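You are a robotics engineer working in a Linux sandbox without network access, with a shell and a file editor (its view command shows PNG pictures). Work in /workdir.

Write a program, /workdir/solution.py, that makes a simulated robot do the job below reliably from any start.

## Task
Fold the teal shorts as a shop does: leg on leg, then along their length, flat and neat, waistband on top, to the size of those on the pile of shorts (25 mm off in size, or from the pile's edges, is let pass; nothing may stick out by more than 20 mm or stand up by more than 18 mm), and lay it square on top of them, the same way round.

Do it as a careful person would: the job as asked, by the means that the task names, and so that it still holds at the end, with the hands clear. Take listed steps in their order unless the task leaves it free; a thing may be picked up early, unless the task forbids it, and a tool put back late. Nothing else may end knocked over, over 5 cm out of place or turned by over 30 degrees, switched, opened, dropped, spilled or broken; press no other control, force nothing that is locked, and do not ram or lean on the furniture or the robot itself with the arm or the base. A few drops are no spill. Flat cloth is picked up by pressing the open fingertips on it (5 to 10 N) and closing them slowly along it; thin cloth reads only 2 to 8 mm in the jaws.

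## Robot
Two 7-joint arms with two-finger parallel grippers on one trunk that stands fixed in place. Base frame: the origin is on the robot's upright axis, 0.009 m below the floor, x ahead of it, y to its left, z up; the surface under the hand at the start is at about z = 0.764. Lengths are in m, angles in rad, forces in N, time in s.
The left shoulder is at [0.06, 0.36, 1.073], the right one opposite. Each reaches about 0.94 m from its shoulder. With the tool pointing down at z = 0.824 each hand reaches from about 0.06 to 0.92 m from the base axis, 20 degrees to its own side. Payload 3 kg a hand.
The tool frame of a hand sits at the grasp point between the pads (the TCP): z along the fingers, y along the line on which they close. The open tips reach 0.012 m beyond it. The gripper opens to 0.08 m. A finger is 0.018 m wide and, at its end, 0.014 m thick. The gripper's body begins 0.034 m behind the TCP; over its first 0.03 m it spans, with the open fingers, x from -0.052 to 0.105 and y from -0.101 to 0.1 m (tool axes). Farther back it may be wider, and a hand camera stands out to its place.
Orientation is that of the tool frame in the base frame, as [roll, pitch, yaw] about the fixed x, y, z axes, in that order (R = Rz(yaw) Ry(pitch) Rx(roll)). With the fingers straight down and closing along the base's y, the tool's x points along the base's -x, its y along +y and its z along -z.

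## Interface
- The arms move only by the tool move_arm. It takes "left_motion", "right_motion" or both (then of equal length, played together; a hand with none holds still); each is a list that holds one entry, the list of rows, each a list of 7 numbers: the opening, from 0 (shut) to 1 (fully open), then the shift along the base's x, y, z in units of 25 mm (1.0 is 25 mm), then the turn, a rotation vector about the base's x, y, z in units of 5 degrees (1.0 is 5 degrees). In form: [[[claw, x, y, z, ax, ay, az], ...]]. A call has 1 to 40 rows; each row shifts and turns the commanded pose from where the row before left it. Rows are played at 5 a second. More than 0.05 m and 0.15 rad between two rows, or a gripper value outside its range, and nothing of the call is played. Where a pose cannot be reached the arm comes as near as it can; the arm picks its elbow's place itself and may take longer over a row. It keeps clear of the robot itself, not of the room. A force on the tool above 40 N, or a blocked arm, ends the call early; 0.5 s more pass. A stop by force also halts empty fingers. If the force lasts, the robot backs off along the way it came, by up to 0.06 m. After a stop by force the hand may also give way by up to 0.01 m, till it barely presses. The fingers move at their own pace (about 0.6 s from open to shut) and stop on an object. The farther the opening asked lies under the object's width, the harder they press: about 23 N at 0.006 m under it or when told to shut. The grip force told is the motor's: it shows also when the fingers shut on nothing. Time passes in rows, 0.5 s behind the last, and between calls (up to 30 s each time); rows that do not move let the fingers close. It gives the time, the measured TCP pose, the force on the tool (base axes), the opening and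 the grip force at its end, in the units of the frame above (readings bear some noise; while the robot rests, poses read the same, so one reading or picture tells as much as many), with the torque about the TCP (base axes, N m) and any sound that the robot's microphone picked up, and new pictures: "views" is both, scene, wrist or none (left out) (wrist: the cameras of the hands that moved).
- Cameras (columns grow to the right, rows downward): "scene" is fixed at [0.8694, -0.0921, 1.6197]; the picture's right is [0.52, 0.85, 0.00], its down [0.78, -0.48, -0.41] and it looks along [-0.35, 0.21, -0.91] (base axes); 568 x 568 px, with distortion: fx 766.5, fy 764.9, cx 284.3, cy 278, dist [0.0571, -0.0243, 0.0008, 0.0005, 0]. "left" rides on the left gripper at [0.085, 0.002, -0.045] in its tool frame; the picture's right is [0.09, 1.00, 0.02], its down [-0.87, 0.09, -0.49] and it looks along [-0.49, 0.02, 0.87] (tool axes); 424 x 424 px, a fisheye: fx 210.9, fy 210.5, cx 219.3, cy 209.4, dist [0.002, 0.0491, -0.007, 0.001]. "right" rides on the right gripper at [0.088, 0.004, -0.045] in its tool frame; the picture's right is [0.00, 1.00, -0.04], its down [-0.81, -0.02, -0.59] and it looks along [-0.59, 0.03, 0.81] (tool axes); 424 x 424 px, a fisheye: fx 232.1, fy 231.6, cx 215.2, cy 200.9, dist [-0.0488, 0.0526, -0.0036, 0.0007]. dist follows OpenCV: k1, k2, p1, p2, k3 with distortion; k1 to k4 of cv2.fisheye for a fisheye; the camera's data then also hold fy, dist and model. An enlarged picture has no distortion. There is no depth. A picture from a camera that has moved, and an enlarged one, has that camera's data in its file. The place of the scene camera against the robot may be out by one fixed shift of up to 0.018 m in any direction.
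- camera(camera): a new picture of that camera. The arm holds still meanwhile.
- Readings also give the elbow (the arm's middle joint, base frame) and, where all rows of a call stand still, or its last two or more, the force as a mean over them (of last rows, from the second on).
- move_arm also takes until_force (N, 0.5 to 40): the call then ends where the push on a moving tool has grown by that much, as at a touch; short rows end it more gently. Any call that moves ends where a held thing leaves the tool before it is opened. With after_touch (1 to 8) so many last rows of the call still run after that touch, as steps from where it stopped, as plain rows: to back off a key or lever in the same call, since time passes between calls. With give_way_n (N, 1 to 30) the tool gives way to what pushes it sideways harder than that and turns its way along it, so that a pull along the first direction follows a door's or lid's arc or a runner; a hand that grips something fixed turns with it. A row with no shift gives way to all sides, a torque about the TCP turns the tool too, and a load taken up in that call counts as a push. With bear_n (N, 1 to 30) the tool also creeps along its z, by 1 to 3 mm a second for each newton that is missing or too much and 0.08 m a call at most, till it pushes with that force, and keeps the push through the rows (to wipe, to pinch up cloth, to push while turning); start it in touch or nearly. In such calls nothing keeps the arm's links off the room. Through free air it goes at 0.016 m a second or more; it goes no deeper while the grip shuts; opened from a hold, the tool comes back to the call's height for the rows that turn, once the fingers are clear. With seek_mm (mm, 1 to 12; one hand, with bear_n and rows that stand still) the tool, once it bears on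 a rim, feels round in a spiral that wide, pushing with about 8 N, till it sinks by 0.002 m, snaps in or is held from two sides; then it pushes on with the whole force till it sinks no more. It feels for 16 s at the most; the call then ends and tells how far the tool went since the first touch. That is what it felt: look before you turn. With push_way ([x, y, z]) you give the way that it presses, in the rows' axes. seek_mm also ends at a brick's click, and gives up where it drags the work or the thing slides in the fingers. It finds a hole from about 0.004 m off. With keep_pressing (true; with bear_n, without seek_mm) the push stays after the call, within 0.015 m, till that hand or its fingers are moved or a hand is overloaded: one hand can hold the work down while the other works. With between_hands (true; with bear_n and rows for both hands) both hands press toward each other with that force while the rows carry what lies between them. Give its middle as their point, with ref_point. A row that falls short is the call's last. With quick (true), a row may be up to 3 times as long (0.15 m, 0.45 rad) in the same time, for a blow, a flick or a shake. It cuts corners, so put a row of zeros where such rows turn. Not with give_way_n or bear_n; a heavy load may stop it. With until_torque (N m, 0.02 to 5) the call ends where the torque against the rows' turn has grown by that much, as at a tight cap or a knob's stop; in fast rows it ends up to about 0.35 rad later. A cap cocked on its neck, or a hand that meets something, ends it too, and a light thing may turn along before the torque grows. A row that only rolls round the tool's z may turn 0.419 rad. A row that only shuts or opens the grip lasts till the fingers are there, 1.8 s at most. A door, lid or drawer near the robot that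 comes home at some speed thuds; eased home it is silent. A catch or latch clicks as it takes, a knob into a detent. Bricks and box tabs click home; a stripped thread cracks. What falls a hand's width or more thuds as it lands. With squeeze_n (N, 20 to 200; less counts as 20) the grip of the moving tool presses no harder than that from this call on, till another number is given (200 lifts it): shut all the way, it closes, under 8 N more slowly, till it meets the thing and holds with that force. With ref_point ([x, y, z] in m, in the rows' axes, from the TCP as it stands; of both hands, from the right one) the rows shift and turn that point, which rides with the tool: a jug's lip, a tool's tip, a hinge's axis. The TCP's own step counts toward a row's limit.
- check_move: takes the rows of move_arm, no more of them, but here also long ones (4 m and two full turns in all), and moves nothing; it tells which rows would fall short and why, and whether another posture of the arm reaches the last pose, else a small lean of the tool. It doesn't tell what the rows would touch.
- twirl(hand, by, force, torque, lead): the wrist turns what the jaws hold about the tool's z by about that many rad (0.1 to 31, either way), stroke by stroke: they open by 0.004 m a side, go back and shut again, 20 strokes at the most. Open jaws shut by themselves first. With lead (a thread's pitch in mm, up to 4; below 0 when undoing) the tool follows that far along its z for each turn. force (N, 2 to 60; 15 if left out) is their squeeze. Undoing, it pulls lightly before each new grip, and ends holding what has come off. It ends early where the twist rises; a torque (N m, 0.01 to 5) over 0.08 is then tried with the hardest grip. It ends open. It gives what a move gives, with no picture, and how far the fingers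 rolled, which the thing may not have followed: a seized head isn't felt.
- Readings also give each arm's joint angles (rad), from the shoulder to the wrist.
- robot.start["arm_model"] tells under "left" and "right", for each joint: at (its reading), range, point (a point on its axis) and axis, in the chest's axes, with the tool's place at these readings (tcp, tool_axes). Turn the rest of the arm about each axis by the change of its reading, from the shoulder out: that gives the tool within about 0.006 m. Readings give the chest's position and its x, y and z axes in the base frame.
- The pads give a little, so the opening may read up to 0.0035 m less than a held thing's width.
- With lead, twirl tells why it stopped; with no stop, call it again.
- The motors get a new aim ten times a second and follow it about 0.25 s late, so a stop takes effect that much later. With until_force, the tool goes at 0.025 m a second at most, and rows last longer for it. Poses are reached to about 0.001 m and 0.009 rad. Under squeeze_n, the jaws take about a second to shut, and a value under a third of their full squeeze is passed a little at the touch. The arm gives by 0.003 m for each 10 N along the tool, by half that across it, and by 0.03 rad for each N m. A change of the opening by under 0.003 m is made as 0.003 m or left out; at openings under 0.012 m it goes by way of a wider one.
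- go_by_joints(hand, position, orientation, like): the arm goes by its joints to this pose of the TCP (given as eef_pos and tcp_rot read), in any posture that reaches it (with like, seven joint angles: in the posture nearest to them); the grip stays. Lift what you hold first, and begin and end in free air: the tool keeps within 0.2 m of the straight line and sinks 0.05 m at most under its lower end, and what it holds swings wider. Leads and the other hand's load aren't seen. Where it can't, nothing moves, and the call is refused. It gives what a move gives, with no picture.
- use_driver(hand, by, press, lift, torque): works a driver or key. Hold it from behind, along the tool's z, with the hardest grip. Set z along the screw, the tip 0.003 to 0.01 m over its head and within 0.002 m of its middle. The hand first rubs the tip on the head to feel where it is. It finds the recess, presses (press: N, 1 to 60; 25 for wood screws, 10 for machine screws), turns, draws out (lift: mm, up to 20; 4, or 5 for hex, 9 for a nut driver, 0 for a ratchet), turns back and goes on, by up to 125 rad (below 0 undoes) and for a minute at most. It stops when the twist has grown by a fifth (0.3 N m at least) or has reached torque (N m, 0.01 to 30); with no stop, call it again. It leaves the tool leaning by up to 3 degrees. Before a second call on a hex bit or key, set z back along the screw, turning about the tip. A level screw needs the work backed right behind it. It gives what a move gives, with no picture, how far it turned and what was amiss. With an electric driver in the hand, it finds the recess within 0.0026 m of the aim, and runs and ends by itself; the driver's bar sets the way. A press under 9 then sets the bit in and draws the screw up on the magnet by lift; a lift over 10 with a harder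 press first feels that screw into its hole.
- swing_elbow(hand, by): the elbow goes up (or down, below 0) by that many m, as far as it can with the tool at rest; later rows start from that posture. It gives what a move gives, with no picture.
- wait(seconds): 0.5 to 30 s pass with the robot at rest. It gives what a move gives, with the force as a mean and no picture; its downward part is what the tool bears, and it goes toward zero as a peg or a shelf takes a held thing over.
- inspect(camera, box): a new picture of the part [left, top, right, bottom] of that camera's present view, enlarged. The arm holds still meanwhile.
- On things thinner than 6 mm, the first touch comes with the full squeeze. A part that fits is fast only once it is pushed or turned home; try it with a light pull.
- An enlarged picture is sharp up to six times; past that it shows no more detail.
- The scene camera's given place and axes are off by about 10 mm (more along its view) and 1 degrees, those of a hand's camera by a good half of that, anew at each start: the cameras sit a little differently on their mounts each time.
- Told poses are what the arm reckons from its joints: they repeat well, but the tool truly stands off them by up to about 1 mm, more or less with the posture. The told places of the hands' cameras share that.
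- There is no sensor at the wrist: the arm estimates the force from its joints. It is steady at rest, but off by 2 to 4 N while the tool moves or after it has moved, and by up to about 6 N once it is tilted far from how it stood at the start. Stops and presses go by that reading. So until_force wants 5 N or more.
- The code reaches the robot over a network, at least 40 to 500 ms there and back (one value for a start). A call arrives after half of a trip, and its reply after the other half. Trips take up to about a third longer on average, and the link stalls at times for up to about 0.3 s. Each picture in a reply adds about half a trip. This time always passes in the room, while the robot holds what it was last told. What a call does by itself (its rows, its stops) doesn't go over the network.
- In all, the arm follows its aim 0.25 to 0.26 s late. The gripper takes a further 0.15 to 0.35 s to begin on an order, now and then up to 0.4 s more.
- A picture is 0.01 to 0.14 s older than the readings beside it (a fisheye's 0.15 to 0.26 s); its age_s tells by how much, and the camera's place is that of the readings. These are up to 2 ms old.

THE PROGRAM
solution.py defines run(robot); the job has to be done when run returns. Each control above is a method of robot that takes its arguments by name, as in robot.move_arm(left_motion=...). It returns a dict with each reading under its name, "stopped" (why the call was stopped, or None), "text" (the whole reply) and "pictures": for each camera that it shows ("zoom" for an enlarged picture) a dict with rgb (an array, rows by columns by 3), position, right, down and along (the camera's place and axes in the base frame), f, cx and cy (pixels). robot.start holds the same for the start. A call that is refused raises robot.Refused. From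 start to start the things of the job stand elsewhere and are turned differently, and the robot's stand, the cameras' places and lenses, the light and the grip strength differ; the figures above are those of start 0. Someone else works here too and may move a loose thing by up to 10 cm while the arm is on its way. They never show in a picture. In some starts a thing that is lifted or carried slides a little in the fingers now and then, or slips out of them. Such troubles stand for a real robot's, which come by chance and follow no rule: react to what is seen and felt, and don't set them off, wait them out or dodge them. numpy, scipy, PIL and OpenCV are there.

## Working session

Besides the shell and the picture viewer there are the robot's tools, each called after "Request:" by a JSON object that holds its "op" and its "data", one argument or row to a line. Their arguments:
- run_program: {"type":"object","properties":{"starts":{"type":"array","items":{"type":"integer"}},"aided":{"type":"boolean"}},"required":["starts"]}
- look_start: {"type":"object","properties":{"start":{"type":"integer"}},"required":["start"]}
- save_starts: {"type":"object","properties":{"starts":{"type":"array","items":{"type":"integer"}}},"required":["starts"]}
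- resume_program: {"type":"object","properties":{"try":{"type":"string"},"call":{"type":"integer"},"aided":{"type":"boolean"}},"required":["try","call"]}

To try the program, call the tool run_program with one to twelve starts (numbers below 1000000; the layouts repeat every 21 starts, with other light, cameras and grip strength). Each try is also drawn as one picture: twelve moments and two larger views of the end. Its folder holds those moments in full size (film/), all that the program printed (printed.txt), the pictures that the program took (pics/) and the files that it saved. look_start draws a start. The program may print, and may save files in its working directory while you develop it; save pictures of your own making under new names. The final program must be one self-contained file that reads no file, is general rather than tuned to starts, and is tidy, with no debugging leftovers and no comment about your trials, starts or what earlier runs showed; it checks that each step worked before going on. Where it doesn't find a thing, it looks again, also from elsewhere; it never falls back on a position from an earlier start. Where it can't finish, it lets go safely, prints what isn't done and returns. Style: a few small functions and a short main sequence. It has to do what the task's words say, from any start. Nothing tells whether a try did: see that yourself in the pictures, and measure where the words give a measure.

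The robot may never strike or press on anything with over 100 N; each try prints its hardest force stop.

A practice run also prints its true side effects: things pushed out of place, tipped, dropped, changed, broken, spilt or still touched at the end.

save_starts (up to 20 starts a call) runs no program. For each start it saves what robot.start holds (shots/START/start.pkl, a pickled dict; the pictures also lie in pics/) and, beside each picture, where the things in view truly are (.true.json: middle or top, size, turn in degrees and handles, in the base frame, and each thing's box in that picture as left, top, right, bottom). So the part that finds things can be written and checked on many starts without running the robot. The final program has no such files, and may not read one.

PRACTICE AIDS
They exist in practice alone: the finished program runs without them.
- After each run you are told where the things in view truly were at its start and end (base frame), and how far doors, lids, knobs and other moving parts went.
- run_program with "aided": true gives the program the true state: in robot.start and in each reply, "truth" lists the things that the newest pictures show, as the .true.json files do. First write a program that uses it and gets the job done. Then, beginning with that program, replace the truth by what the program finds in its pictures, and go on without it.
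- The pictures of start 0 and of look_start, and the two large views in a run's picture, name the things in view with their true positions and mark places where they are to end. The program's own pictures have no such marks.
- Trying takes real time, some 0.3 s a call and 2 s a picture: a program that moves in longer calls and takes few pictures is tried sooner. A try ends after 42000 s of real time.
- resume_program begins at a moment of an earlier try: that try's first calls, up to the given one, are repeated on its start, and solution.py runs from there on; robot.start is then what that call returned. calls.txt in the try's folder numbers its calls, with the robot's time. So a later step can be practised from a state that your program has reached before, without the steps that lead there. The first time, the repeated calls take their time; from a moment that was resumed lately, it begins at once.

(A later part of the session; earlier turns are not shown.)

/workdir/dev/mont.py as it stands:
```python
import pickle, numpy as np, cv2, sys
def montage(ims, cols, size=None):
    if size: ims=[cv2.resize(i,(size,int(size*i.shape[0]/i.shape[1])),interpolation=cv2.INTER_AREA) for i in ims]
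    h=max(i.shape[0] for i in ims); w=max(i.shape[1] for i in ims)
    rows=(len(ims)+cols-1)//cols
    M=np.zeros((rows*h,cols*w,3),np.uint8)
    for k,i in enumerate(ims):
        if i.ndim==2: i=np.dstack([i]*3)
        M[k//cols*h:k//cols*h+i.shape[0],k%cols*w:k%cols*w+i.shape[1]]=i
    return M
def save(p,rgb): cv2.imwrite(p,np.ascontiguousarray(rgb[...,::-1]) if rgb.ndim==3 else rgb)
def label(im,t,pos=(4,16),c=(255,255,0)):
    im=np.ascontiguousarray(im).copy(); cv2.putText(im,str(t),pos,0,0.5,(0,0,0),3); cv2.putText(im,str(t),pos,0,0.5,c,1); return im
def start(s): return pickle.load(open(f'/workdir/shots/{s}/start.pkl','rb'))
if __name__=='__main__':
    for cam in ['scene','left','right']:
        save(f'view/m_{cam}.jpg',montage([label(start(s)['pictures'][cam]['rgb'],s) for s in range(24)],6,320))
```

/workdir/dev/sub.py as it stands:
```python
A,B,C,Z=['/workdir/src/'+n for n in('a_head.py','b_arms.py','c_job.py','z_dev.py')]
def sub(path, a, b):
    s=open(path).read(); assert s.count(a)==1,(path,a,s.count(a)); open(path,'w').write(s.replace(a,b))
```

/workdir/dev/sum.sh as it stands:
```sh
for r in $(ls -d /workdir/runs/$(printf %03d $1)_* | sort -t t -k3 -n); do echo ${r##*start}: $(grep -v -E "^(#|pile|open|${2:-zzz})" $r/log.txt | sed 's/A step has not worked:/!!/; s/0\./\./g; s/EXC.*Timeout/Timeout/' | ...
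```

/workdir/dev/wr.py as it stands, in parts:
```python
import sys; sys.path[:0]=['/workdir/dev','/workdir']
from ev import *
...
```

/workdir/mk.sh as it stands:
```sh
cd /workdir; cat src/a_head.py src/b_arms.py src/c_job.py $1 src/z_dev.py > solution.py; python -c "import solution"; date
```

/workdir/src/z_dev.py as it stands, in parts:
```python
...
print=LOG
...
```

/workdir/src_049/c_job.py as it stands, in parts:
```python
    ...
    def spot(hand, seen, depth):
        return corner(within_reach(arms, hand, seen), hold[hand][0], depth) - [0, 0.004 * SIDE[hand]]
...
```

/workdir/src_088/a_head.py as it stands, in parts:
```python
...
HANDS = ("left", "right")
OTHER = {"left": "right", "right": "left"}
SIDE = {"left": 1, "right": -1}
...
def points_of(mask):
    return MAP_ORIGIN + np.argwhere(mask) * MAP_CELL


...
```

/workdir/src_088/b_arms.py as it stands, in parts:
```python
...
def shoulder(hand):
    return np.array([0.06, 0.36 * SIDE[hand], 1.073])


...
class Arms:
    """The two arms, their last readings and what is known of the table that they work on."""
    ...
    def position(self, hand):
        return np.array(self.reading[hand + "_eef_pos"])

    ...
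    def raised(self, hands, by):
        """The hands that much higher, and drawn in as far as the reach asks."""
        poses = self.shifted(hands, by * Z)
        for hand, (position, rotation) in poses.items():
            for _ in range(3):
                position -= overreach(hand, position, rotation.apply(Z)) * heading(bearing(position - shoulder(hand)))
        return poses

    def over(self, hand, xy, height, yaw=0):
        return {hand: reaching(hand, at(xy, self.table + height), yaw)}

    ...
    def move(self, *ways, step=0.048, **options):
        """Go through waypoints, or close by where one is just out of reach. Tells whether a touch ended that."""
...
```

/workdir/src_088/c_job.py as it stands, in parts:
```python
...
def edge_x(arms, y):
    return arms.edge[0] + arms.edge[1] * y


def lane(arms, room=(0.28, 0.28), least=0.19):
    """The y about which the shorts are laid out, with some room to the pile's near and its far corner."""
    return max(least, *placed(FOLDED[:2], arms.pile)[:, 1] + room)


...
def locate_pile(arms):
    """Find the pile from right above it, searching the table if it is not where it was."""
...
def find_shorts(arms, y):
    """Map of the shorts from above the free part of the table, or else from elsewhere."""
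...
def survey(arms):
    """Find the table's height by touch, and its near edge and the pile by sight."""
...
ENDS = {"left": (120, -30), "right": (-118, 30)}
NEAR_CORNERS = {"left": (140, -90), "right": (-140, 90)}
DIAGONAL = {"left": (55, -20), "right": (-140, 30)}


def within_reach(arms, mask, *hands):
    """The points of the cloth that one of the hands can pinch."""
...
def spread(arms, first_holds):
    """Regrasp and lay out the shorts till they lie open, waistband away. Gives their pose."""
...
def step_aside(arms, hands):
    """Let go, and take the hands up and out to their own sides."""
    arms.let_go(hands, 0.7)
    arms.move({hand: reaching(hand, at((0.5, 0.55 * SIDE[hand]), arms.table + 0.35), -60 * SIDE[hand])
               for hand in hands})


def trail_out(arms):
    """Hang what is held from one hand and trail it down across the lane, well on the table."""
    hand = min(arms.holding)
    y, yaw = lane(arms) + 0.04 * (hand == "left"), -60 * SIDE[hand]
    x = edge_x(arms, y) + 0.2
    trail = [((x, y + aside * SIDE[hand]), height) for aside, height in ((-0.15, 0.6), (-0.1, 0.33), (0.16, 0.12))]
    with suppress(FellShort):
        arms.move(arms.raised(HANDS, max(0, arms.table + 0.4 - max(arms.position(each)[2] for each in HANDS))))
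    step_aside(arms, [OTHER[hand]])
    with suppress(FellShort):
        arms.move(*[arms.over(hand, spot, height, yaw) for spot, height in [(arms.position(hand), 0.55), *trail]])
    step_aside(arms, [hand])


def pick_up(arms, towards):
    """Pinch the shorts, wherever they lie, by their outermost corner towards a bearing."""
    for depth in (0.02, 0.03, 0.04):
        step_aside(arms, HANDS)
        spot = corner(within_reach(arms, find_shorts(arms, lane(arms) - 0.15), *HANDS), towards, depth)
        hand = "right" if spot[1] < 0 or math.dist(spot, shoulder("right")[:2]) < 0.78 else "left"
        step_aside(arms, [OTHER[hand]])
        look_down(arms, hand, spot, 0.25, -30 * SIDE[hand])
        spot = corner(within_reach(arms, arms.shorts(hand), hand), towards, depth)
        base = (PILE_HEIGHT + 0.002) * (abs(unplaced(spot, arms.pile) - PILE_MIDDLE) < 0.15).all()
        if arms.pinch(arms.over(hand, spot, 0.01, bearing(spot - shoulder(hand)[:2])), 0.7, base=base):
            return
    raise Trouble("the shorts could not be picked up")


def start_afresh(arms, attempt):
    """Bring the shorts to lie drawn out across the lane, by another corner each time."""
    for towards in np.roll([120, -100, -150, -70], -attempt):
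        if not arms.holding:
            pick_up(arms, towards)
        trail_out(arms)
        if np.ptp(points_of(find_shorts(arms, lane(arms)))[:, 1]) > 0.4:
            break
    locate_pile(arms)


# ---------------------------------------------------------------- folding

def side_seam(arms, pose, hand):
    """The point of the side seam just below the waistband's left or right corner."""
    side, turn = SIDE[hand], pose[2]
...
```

View /workdir/view/b.jpg

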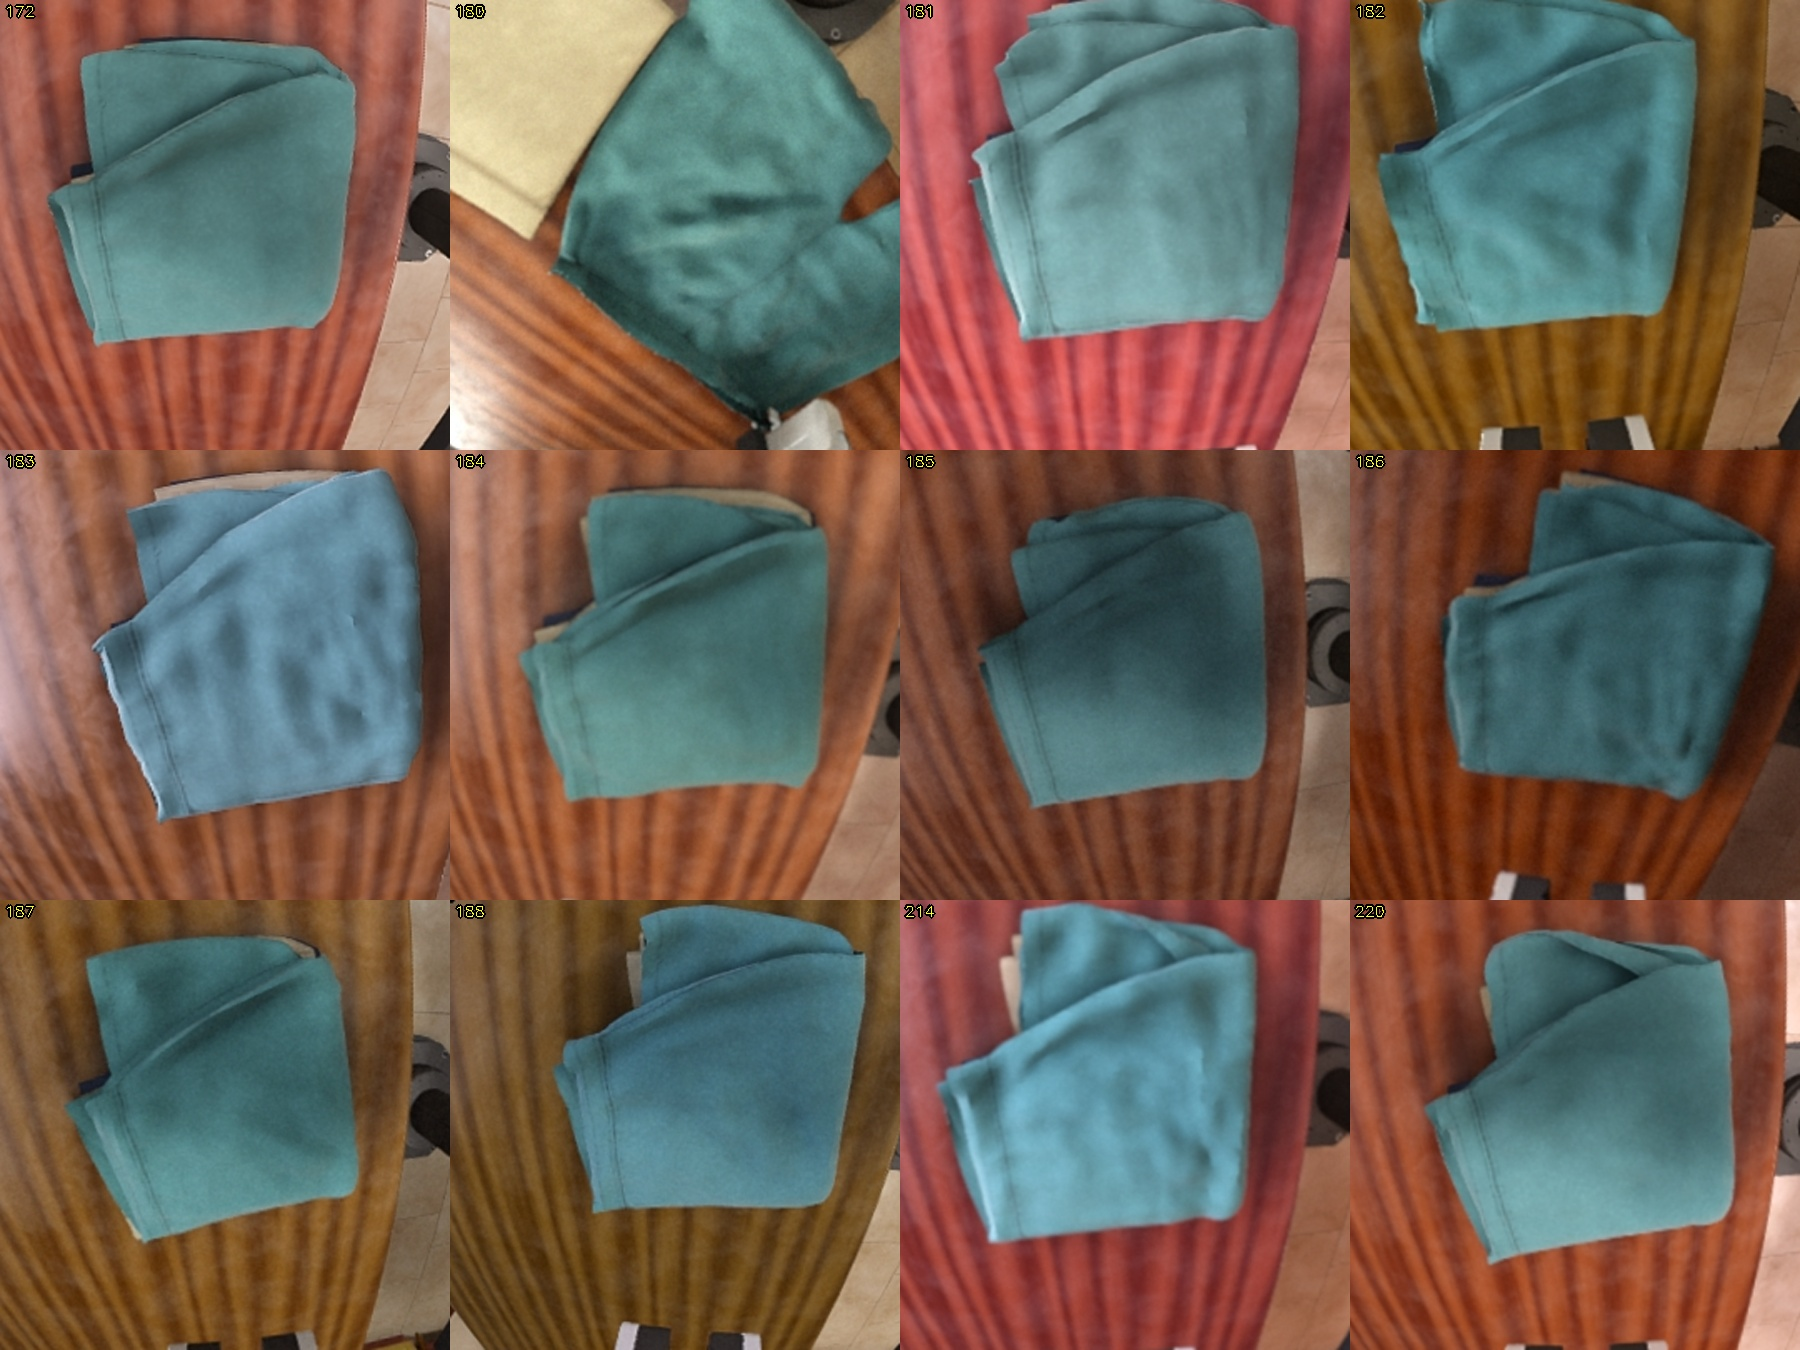

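View /workdir/view/a.jpg

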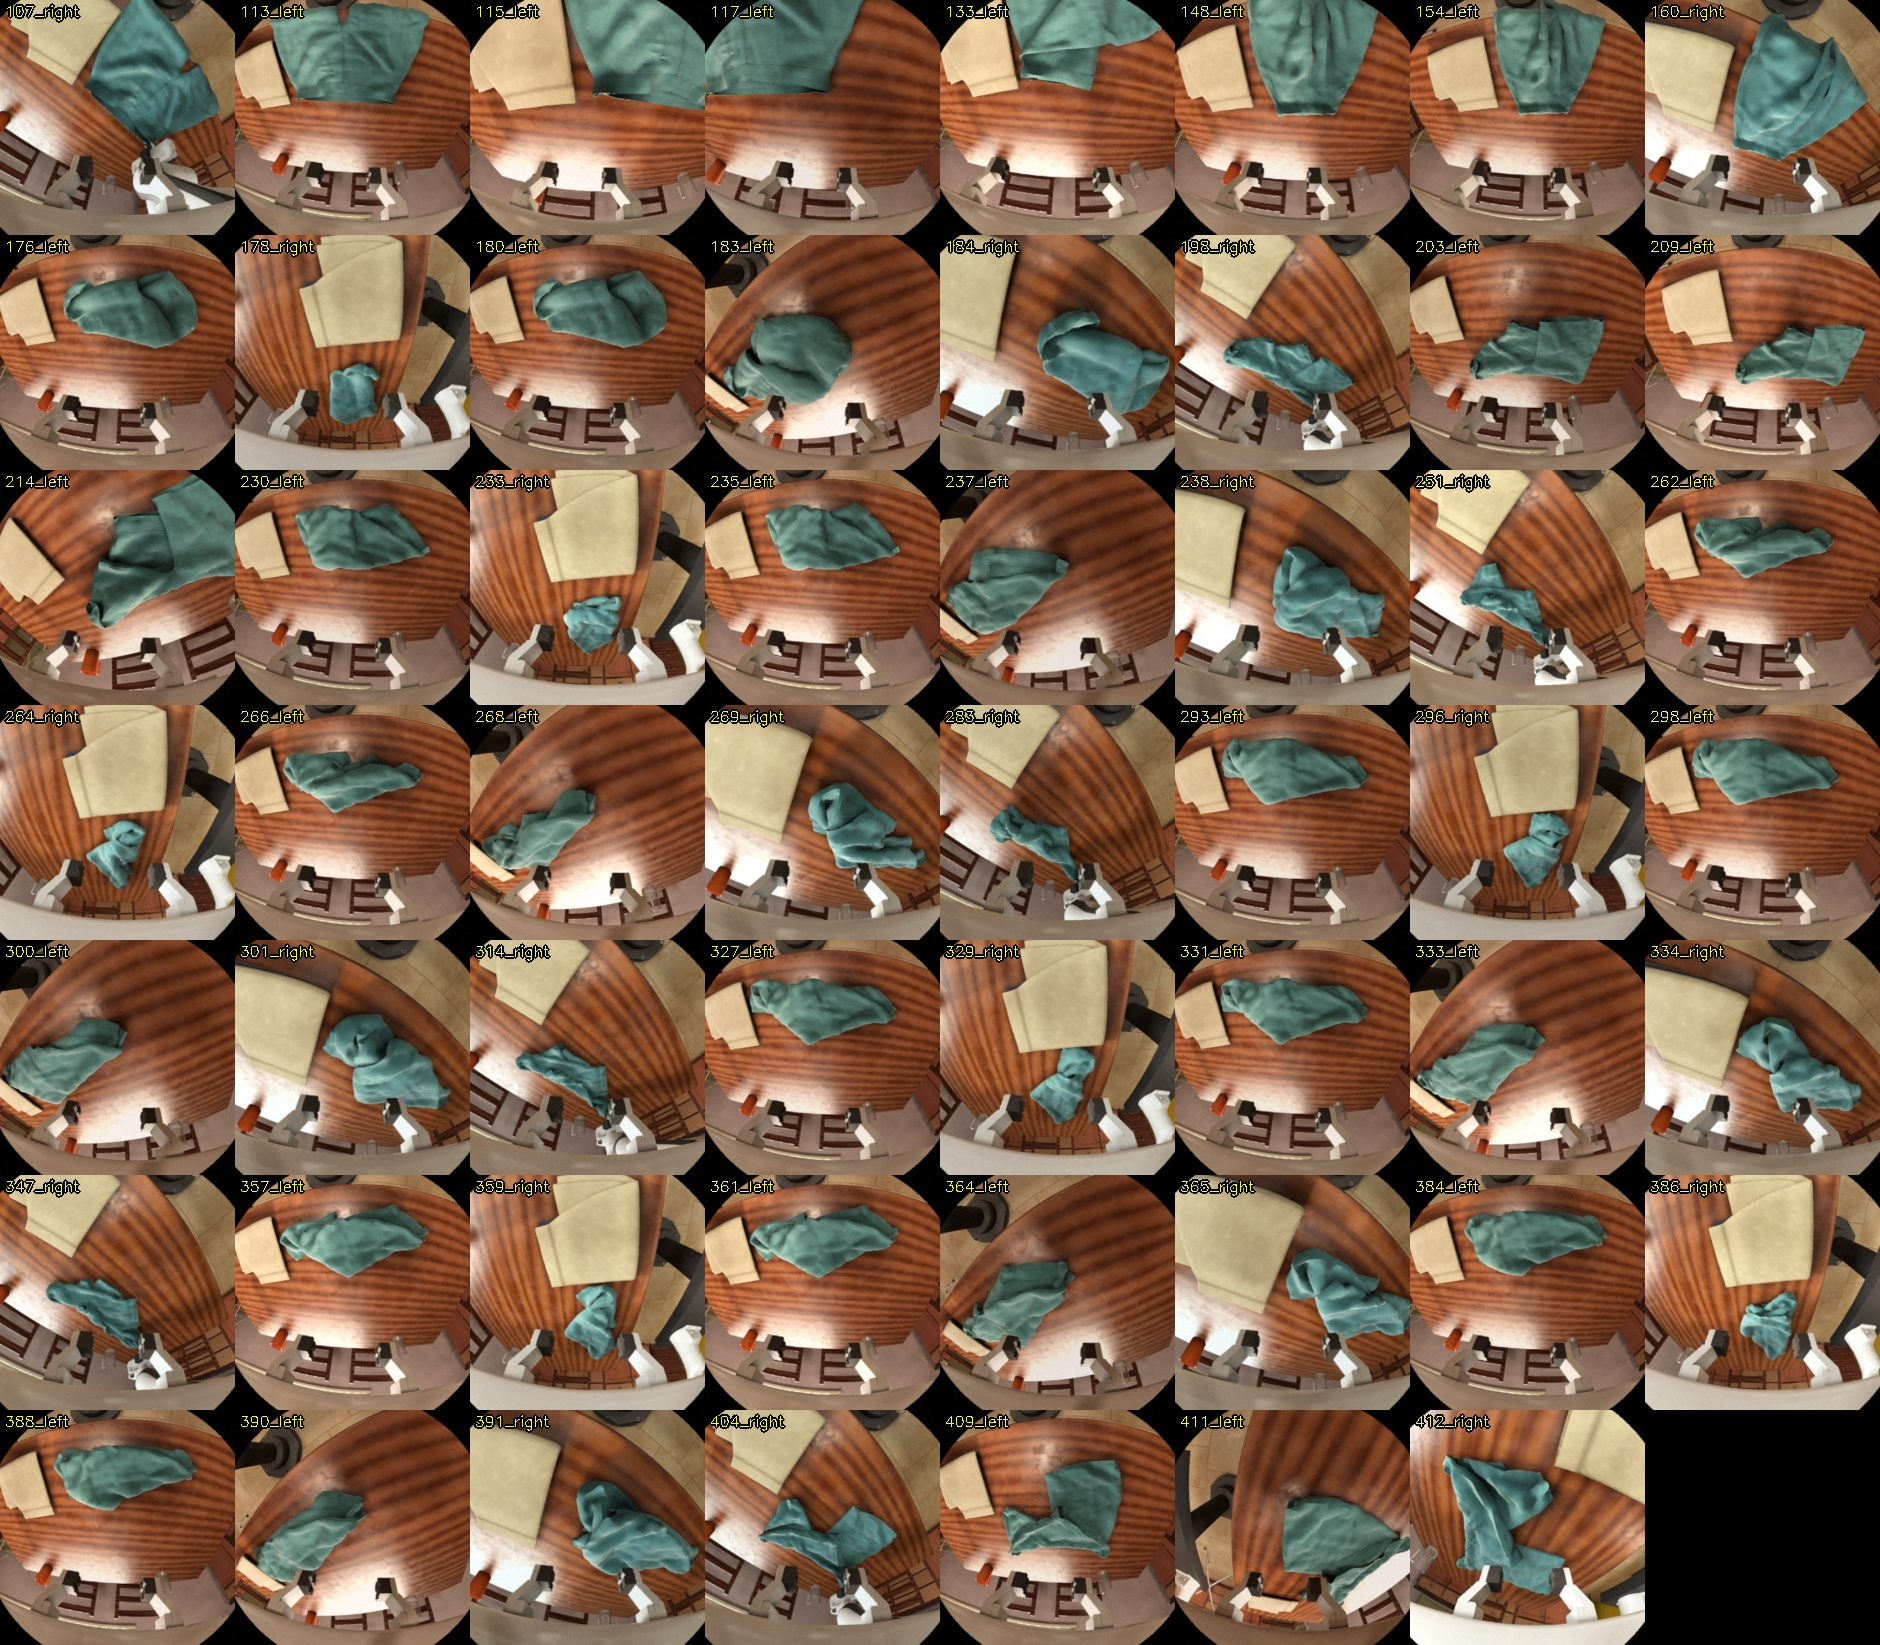

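```bash
cd /workdir && grep -c -E "legs do not lie|centre fold does not" runs/0{58,66,72,73,74,75,78,83,84,87,88,89}*/{log,printed}.txt 2>/dev/null | grep -v ':0'; ls runs/089_start180/pics/*.png | sort -t/ -k4 -n | tail -6 | tr '\n' ' '; ls runs/089_start182/pics/ | grep png | sort -n | sed -n '20,34p' | tr '\n' ' '; cat > dev/pk.py <<'E'
import sys, glob, cv2
sys.path[:0]=['/workdir/dev','/workdir']
from mont import *
ims=[]; n=int(sys.argv[2])
for a in sys.argv[3:]:
    d,ks=a.split(':')
    F=sorted(glob.glob(f'/workdir/runs/{d.replace("_","_start")}/pics/*.png'),key=lambda f:int(f.split('/')[-1].split('_')[0]))
    for k in map(int,ks.split(',')):
        f=F[k] if k<0 else min(F,key=lambda f:abs(int(f.split('/')[-1].split('_')[0])-k))
        ims.append(label(cv2.resize(cv2.imread(f)[...,::-1],(n,n),interpolation=cv2.INTER_AREA)[:int(n*0.72)].copy(),d+' '+f.split('/')[-1][:-4]))
save('/workdir/view/a.jpg',montage(ims,int(sys.argv[1])))
E
python dev/pk.py 5 380 089_180:113,115,117,133,148,-5,-4,-3,-2,-1 089_182:113,115,117,135,150 089_220:113,136,151,168,180
```

```text
runs/072_start51/log.txt:1
runs/074_start88/log.txt:1
runs/089_start180/printed.txt:2
runs/089_start182/printed.txt:1
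runs/089_start180/pics/685_right.png runs/089_start180/pics/690_left.png runs/089_start180/pics/692_left.png runs/089_start180/pics/694_left.png runs/089_start180/pics/711_left.png runs/089_start180/pics/724_left.png 071_right.png 086_right.png 092_left.png 095_left.png 096_right.png 110_right.png 116_left.png 118_left.png 120_left.png 139_left.png 152_left.png 164_left.png 179_left.png 185_left.png 191_right.png 
```

View /workdir/view/a.jpg

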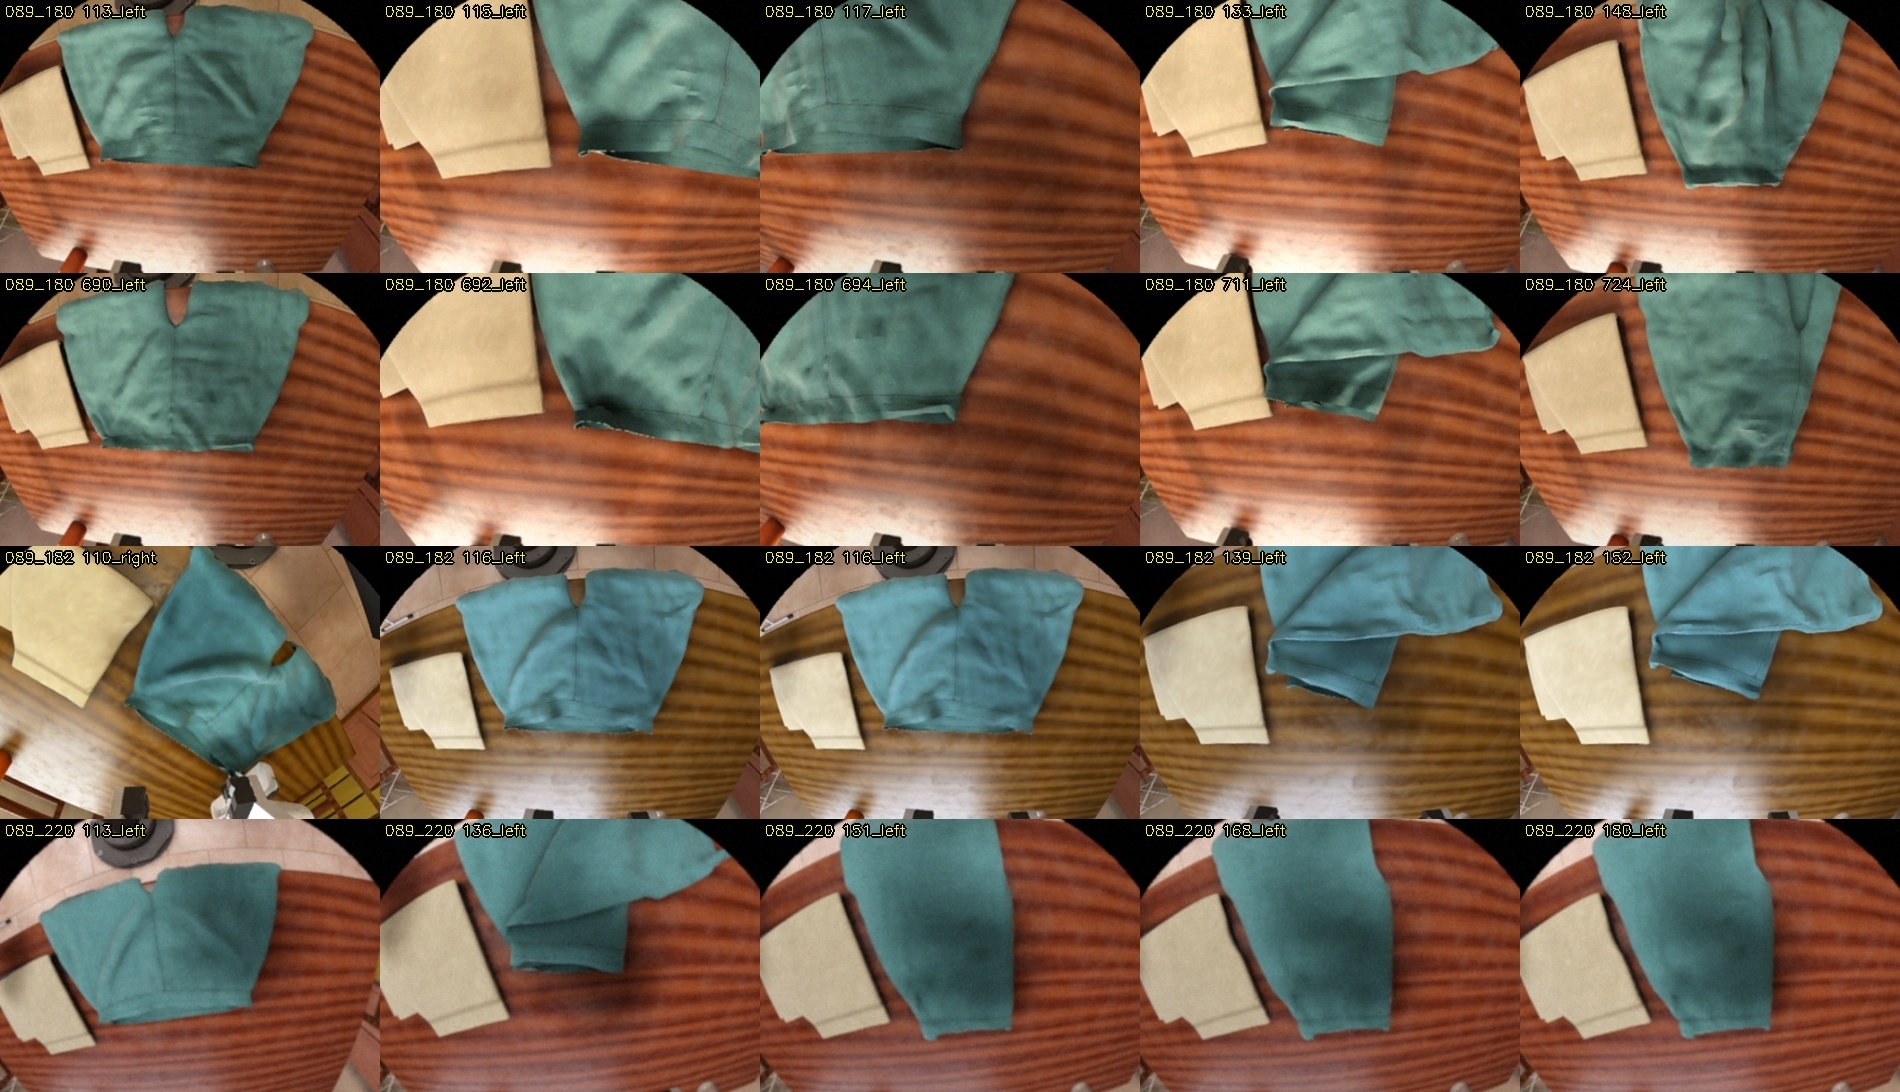

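```bash
cd /workdir && PYTHONPATH=dev python - <<'E'
from sub import *
s=open(C).read()
i=s.index('def trail_out(arms):'); j=s.index('def pick_up')
s=s[:i]+'''def trail_out(arms):
    """Hang what is held from one hand and trail it down across the lane, well on the table."""
    hand, y = min(arms.holding), lane(arms)
    trail = [((edge_x(arms, y + aside) + 0.18, y + aside), height) for aside, height in TRAILS[hand]]
    with suppress(FellShort):
        arms.move(arms.raised(HANDS, max(0, arms.table + 0.4 - max(arms.position(each)[2] for each in HANDS))))
    step_aside(arms, [OTHER[hand]])
    with suppress(FellShort):
        arms.move(*[arms.over(hand, *place, -60 * SIDE[hand]) for place in [(arms.position(hand), 0.55), *trail]])
    step_aside(arms, [hand])


'''+s[j:]
i=s.index('def start_afresh('); j=s.index('# ---------------------------------------------------------------- folding')
s=s[:i]+'''def start_afresh(arms, attempt):
    """Trail the shorts out, each time by the end that hung lowest, till they lie at full length across the lane."""
    if arms.holding:
        trail_out(arms)
    for towards in np.roll([-70, -95, -120], -attempt):
        pick_up(arms, towards)
        trail_out(arms)
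        cloth = points_of(find_shorts(arms, lane(arms)))
        print("length", np.ptp(cloth[:, 1]))  # DEV
        if np.ptp(cloth[:, 1]) > 0.5:
            break
    locate_pile(arms)


'''+s[j:]
open(C,'w').write(s)
sub(C,'''DIAGONAL = {"left": (55, -20), "right": (-140, 30)}
''','''DIAGONAL = {"left": (55, -20), "right": (-140, 30)}
# Each hand's way to trail the cloth out: to the left of the lane, and height above the table.
TRAILS = {"left": [(-0.2, 0.68), (0.38, 0.08)], "right": [(0.15, 0.6), (0.1, 0.33), (-0.16, 0.12)]}
''')
sub(C,'''hand = "right" if spot[1] < 0 or math.dist(spot, shoulder("right")[:2]) < 0.78 else "left"''','''hand = "left" if spot[1] > 0 or math.dist(spot, shoulder("left")[:2]) < 0.78 else "right"''')
E
cat > src/exp.py <<'E'

def run(robot):
    global LIMIT; LIMIT = 4300
    arms = Arms(robot); survey(arms)
    for attempt in range(1, 12):
        if _time.time() - robot.t0 > 3400: return
        try:
            print('|'); start_afresh(arms, attempt); spread(arms, [ENDS]); print('OK')
        except Trouble as t: print("A step has not worked:", t)
E
sh mk.sh src/exp.py
```

```text
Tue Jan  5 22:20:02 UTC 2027
```

Request:
{"op": "run_program", "data": {
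  "starts": [180,160,157,134,144,129,143,148],
  "aided": true
}}

```text
start 180: the program ran to its end; ended at 609 s after 333 calls; force stops 0; side effects: none; picture: runs/090_start180/film.png
truly, at the start (base frame, m): teal shorts middle [0.661, 0.285, 0.785], its own corners (two of the hem, then the upper outer ends) [[0.61, 0.321, 0.754], [0.637, 0.213, 0.754], [0.615, 0.194, 0.778], [0.567, 0.321, 0.757]], the middle of its top edge [0.658, 0.199, 0.798], 19% lying open; folded beige shorts middle [0.646, -0.132, 0.776]; folded blue shorts middle [0.642, -0.139, 0.76]
truly, at the end (base frame, m): teal shorts middle [0.541, 0.26, 0.741], its own corners (two of the hem, then the upper outer ends) [[0.383, 0.534, 0.669], [0.418, -0.014, 0.616], [0.748, 0.061, 0.771], [0.752, 0.434, 0.776]], the middle of its top edge [0.762, 0.251, 0.762], 71% lying open; folded beige shorts middle [0.645, -0.134, 0.776]; folded blue shorts middle [0.642, -0.139, 0.76]

start 160: the program ran to its end; ended at 714 s after 378 calls; force stops 0; side effects: none; picture: runs/090_start160/film.png
truly, at the start (base frame, m): teal shorts middle [0.708, 0.164, 0.794], its own corners (two of the hem, then the upper outer ends) [[0.66, 0.205, 0.763], [0.677, 0.095, 0.763], [0.654, 0.079, 0.787], [0.618, 0.209, 0.766]], the middle of its top edge [0.697, 0.079, 0.807], 19% lying open; folded beige shorts middle [0.678, -0.238, 0.785]; folded blue shorts middle [0.673, -0.244, 0.77]
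truly, at the end (base frame, m): teal shorts middle [0.576, 0.181, 0.745], its own corners (two of the hem, then the upper outer ends) [[0.439, -0.086, 0.649], [0.456, 0.421, 0.622], [0.77, 0.373, 0.785], [0.788, 0.01, 0.776]], the middle of its top edge [0.788, 0.184, 0.768], 67% lying open; folded beige shorts middle [0.678, -0.238, 0.785]; folded blue shorts middle [0.673, -0.244, 0.77]

start 157: the program ran to its end; ended at 622 s after 328 calls; force stops 0; side effects: none; picture: runs/090_start157/film.png
truly, at the start (base frame, m): teal shorts middle [0.73, 0.245, 0.782], its own corners (two of the hem, then the upper outer ends) [[0.678, 0.28, 0.751], [0.707, 0.172, 0.751], [0.686, 0.154, 0.776], [0.635, 0.279, 0.755]], the middle of its top edge [0.729, 0.159, 0.795], 19% lying open; folded beige shorts middle [0.738, -0.166, 0.773]; folded blue shorts middle [0.734, -0.173, 0.758]
truly, at the end (base frame, m): teal shorts middle [0.808, 0.344, 0.758], its own corners (two of the hem, then the upper outer ends) [[0.521, 0.428, 0.76], [0.928, -0.006, 0.753], [0.682, 0.397, 0.751], [0.937, 0.563, 0.756]], the middle of its top edge [0.818, 0.52, 0.752], 53% lying open; folded beige shorts middle [0.738, -0.166, 0.773]; folded blue shorts middle [0.734, -0.173, 0.758]

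start 134: the program ran to its end; ended at 843 s after 409 calls; force stops 0; side effects: teal shorts is still touched; picture: runs/090_start134/film.png
truly, at the start (base frame, m): teal shorts middle [0.713, 0.218, 0.792], its own corners (two of the hem, then the upper outer ends) [[0.666, 0.26, 0.761], [0.682, 0.149, 0.761], [0.658, 0.133, 0.785], [0.624, 0.265, 0.764]], the middle of its top edge [0.701, 0.133, 0.805], 19% lying open; folded beige shorts middle [0.656, -0.197, 0.783]; folded blue shorts middle [0.651, -0.202, 0.767]
truly, at the end (base frame, m): teal shorts middle [0.57, 0.203, 1.077], its own corners (two of the hem, then the upper outer ends) [[0.589, 0.39, 1.255], [0.541, 0.037, 0.823], [0.573, 0.031, 1.271], [0.507, 0.159, 0.96]], the middle of its top edge [0.541, 0.098, 1.138], 17% lying open

start 144: the program ran to its end; ended at 591 s after 289 calls; force stops 0; side effects: none; picture: runs/090_start144/film.png
truly, at the start (base frame, m): teal shorts middle [0.738, 0.183, 0.781], its own corners (two of the hem, then the upper outer ends) [[0.692, 0.226, 0.75], [0.705, 0.115, 0.75], [0.681, 0.1, 0.774], [0.65, 0.232, 0.753]], the middle of its top edge [0.724, 0.098, 0.794], 19% lying open; folded beige shorts middle [0.682, -0.231, 0.772]; folded blue shorts middle [0.677, -0.237, 0.756]
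truly, at the end (base frame, m): teal shorts middle [0.604, 0.192, 0.732], its own corners (two of the hem, then the upper outer ends) [[0.474, -0.075, 0.644], [0.499, 0.452, 0.598], [0.802, 0.375, 0.776], [0.809, 0.006, 0.771]], the middle of its top edge [0.807, 0.193, 0.754], 68% lying open; folded beige shorts middle [0.683, -0.231, 0.772]; folded blue shorts middle [0.677, -0.236, 0.756]

start 129: the program ran to its end; ended at 718 s after 301 calls; force stops 0; side effects: teal shorts is still touched; picture: runs/090_start129/film.png
truly, at the start (base frame, m): teal shorts middle [0.692, 0.186, 0.792], its own corners (two of the hem, then the upper outer ends) [[0.642, 0.224, 0.761], [0.665, 0.115, 0.761], [0.643, 0.097, 0.785], [0.599, 0.226, 0.764]], the middle of its top edge [0.686, 0.1, 0.805], 19% lying open; folded beige shorts middle [0.673, -0.227, 0.783]; folded blue shorts middle [0.669, -0.233, 0.768]
truly, at the end (base frame, m): teal shorts middle [0.836, 0.187, 0.775], its own corners (two of the hem, then the upper outer ends) [[0.8, -0.043, 0.762], [0.857, 0.493, 0.761], [0.677, 0.335, 0.761], [0.773, -0.033, 0.769]], the middle of its top edge [0.706, 0.139, 0.762], 39% lying open; sparkling water jug middle [1.187, 0.459, 0.825], turned 1.0 degrees; folded beige shorts middle [0.673, -0.227, 0.783]; folded blue shorts middle [0.669, -0.233, 0.768]

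start 143: the program ran to its end; ended at 814 s after 361 calls; force stops 0; side effects: none; picture: runs/090_start143/film.png
truly, at the start (base frame, m): teal shorts middle [0.727, 0.288, 0.784], its own corners (two of the hem, then the upper outer ends) [[0.674, 0.322, 0.753], [0.706, 0.215, 0.753], [0.685, 0.196, 0.778], [0.631, 0.32, 0.757]], the middle of its top edge [0.728, 0.202, 0.797], 19% lying open
truly, at the end (base frame, m): teal shorts middle [0.598, 0.245, 0.735], its own corners (two of the hem, then the upper outer ends) [[0.5, -0.033, 0.594], [0.429, 0.485, 0.629], [0.798, 0.444, 0.769], [0.812, 0.08, 0.767]], the middle of its top edge [0.809, 0.265, 0.76], 66% lying open; folded beige shorts middle [0.738, -0.134, 0.775]; folded blue shorts middle [0.733, -0.14, 0.76]

start 148: the program ran to its end; ended at 747 s after 366 calls; force stops 0; side effects: none; picture: runs/090_start148/film.png
truly, at the start (base frame, m): teal shorts middle [0.695, 0.125, 0.778], its own corners (two of the hem, then the upper outer ends) [[0.644, 0.16, 0.747], [0.673, 0.052, 0.747], [0.651, 0.033, 0.772], [0.601, 0.159, 0.751]], the middle of its top edge [0.694, 0.039, 0.791], 19% lying open; folded beige shorts middle [0.712, -0.297, 0.769]; folded blue shorts middle [0.708, -0.304, 0.754]
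truly, at the end (base frame, m): teal shorts middle [0.568, 0.21, 0.734], its own corners (two of the hem, then the upper outer ends) [[0.379, 0.418, 0.644], [0.457, -0.044, 0.606], [0.78, 0.036, 0.767], [0.76, 0.353, 0.768]], the middle of its top edge [0.795, 0.22, 0.755], 64% lying open; folded beige shorts middle [0.712, -0.297, 0.769]; folded blue shorts middle [0.708, -0.304, 0.754]
```

```bash
cd /workdir; sh dev/sum.sh 90 "camera|on top|flat" | cut -c1-620; python dev/ev.py 90 "f=^spread/find_shorts" cols=9 res=0.0058 "y=(-0.3,0.85)"
```

```text
129: | length .516 span .515 span .547 span .344 OK | length .546 span .615 span .355 OK | !! the shorts are not in sight | length .576 span .545 span .574 span .354 span .499 !! the shorts have not unfurled
134: | length .519 span .433 span .572 span .348 OK | length .612 span .644 span .352 OK | !! the shorts are not in sight | length .558 span .621 !! a corner could not be pinched | length .63 span .569 span .532 span .293 span .527 TimeoutError()
143: | length .54 span .483 span .523 span .32 OK | length .582 span .487 !! the shorts have not unfurled | length .675 span .628 span .478 span .631 span .591 span .658 span .283 span .611 span .338 OK
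144: | length .501 span .534 !! the shorts have not unfurled | length .531 span .519 span .459 span .345 OK | !! the shorts are not in sight | length .519 span .523 span .495 span .517 span .348 OK
148: | length .459 length .549 span .499 span .511 span .552 span .573 span .331 OK | length .528 span .58 !! the shorts have not unfurled | length .657 span .591 span .659 span .637 span .642 span .296 OK
157: | length .564 span .407 span .64 span .355 OK | length .528 span .504 !! the shorts have not unfurled | length .48 length .57 span .578 !! the shorts lie out of reach | !! the shorts lie out of reach | !! the shorts lie out of reach | !! the shorts lie out of reach | !! the shorts lie out of reach | !! the shorts lie out of reach | !! the shorts lie out of reach | !! the shorts lie out of reach | !! the shorts lie out of reach
160: | length .492 length .507 !! the cloth slipped out of the fingers | length .582 span .58 span .623 span .611 span .626 span .339 OK | !! the shorts are not in sight | length .576 span .537 span .346 OK | length .561 span .593 span .351 OK
180: | length .522 span .517 span .554 span .355 OK | length .54 span .512 span .299 OK | length .573 !! the cloth slipped out of the fingers | length .444 length .648 span .636 span .344 OK start_afresh/trail_outright (row 11: the arm would meet the other arm; short by 0.019 m and 0.07 rad)'] start_afresh/trail_outright (row 1: the arm would meet the other arm; short by 0.041 m and 0.035 rad)']
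```

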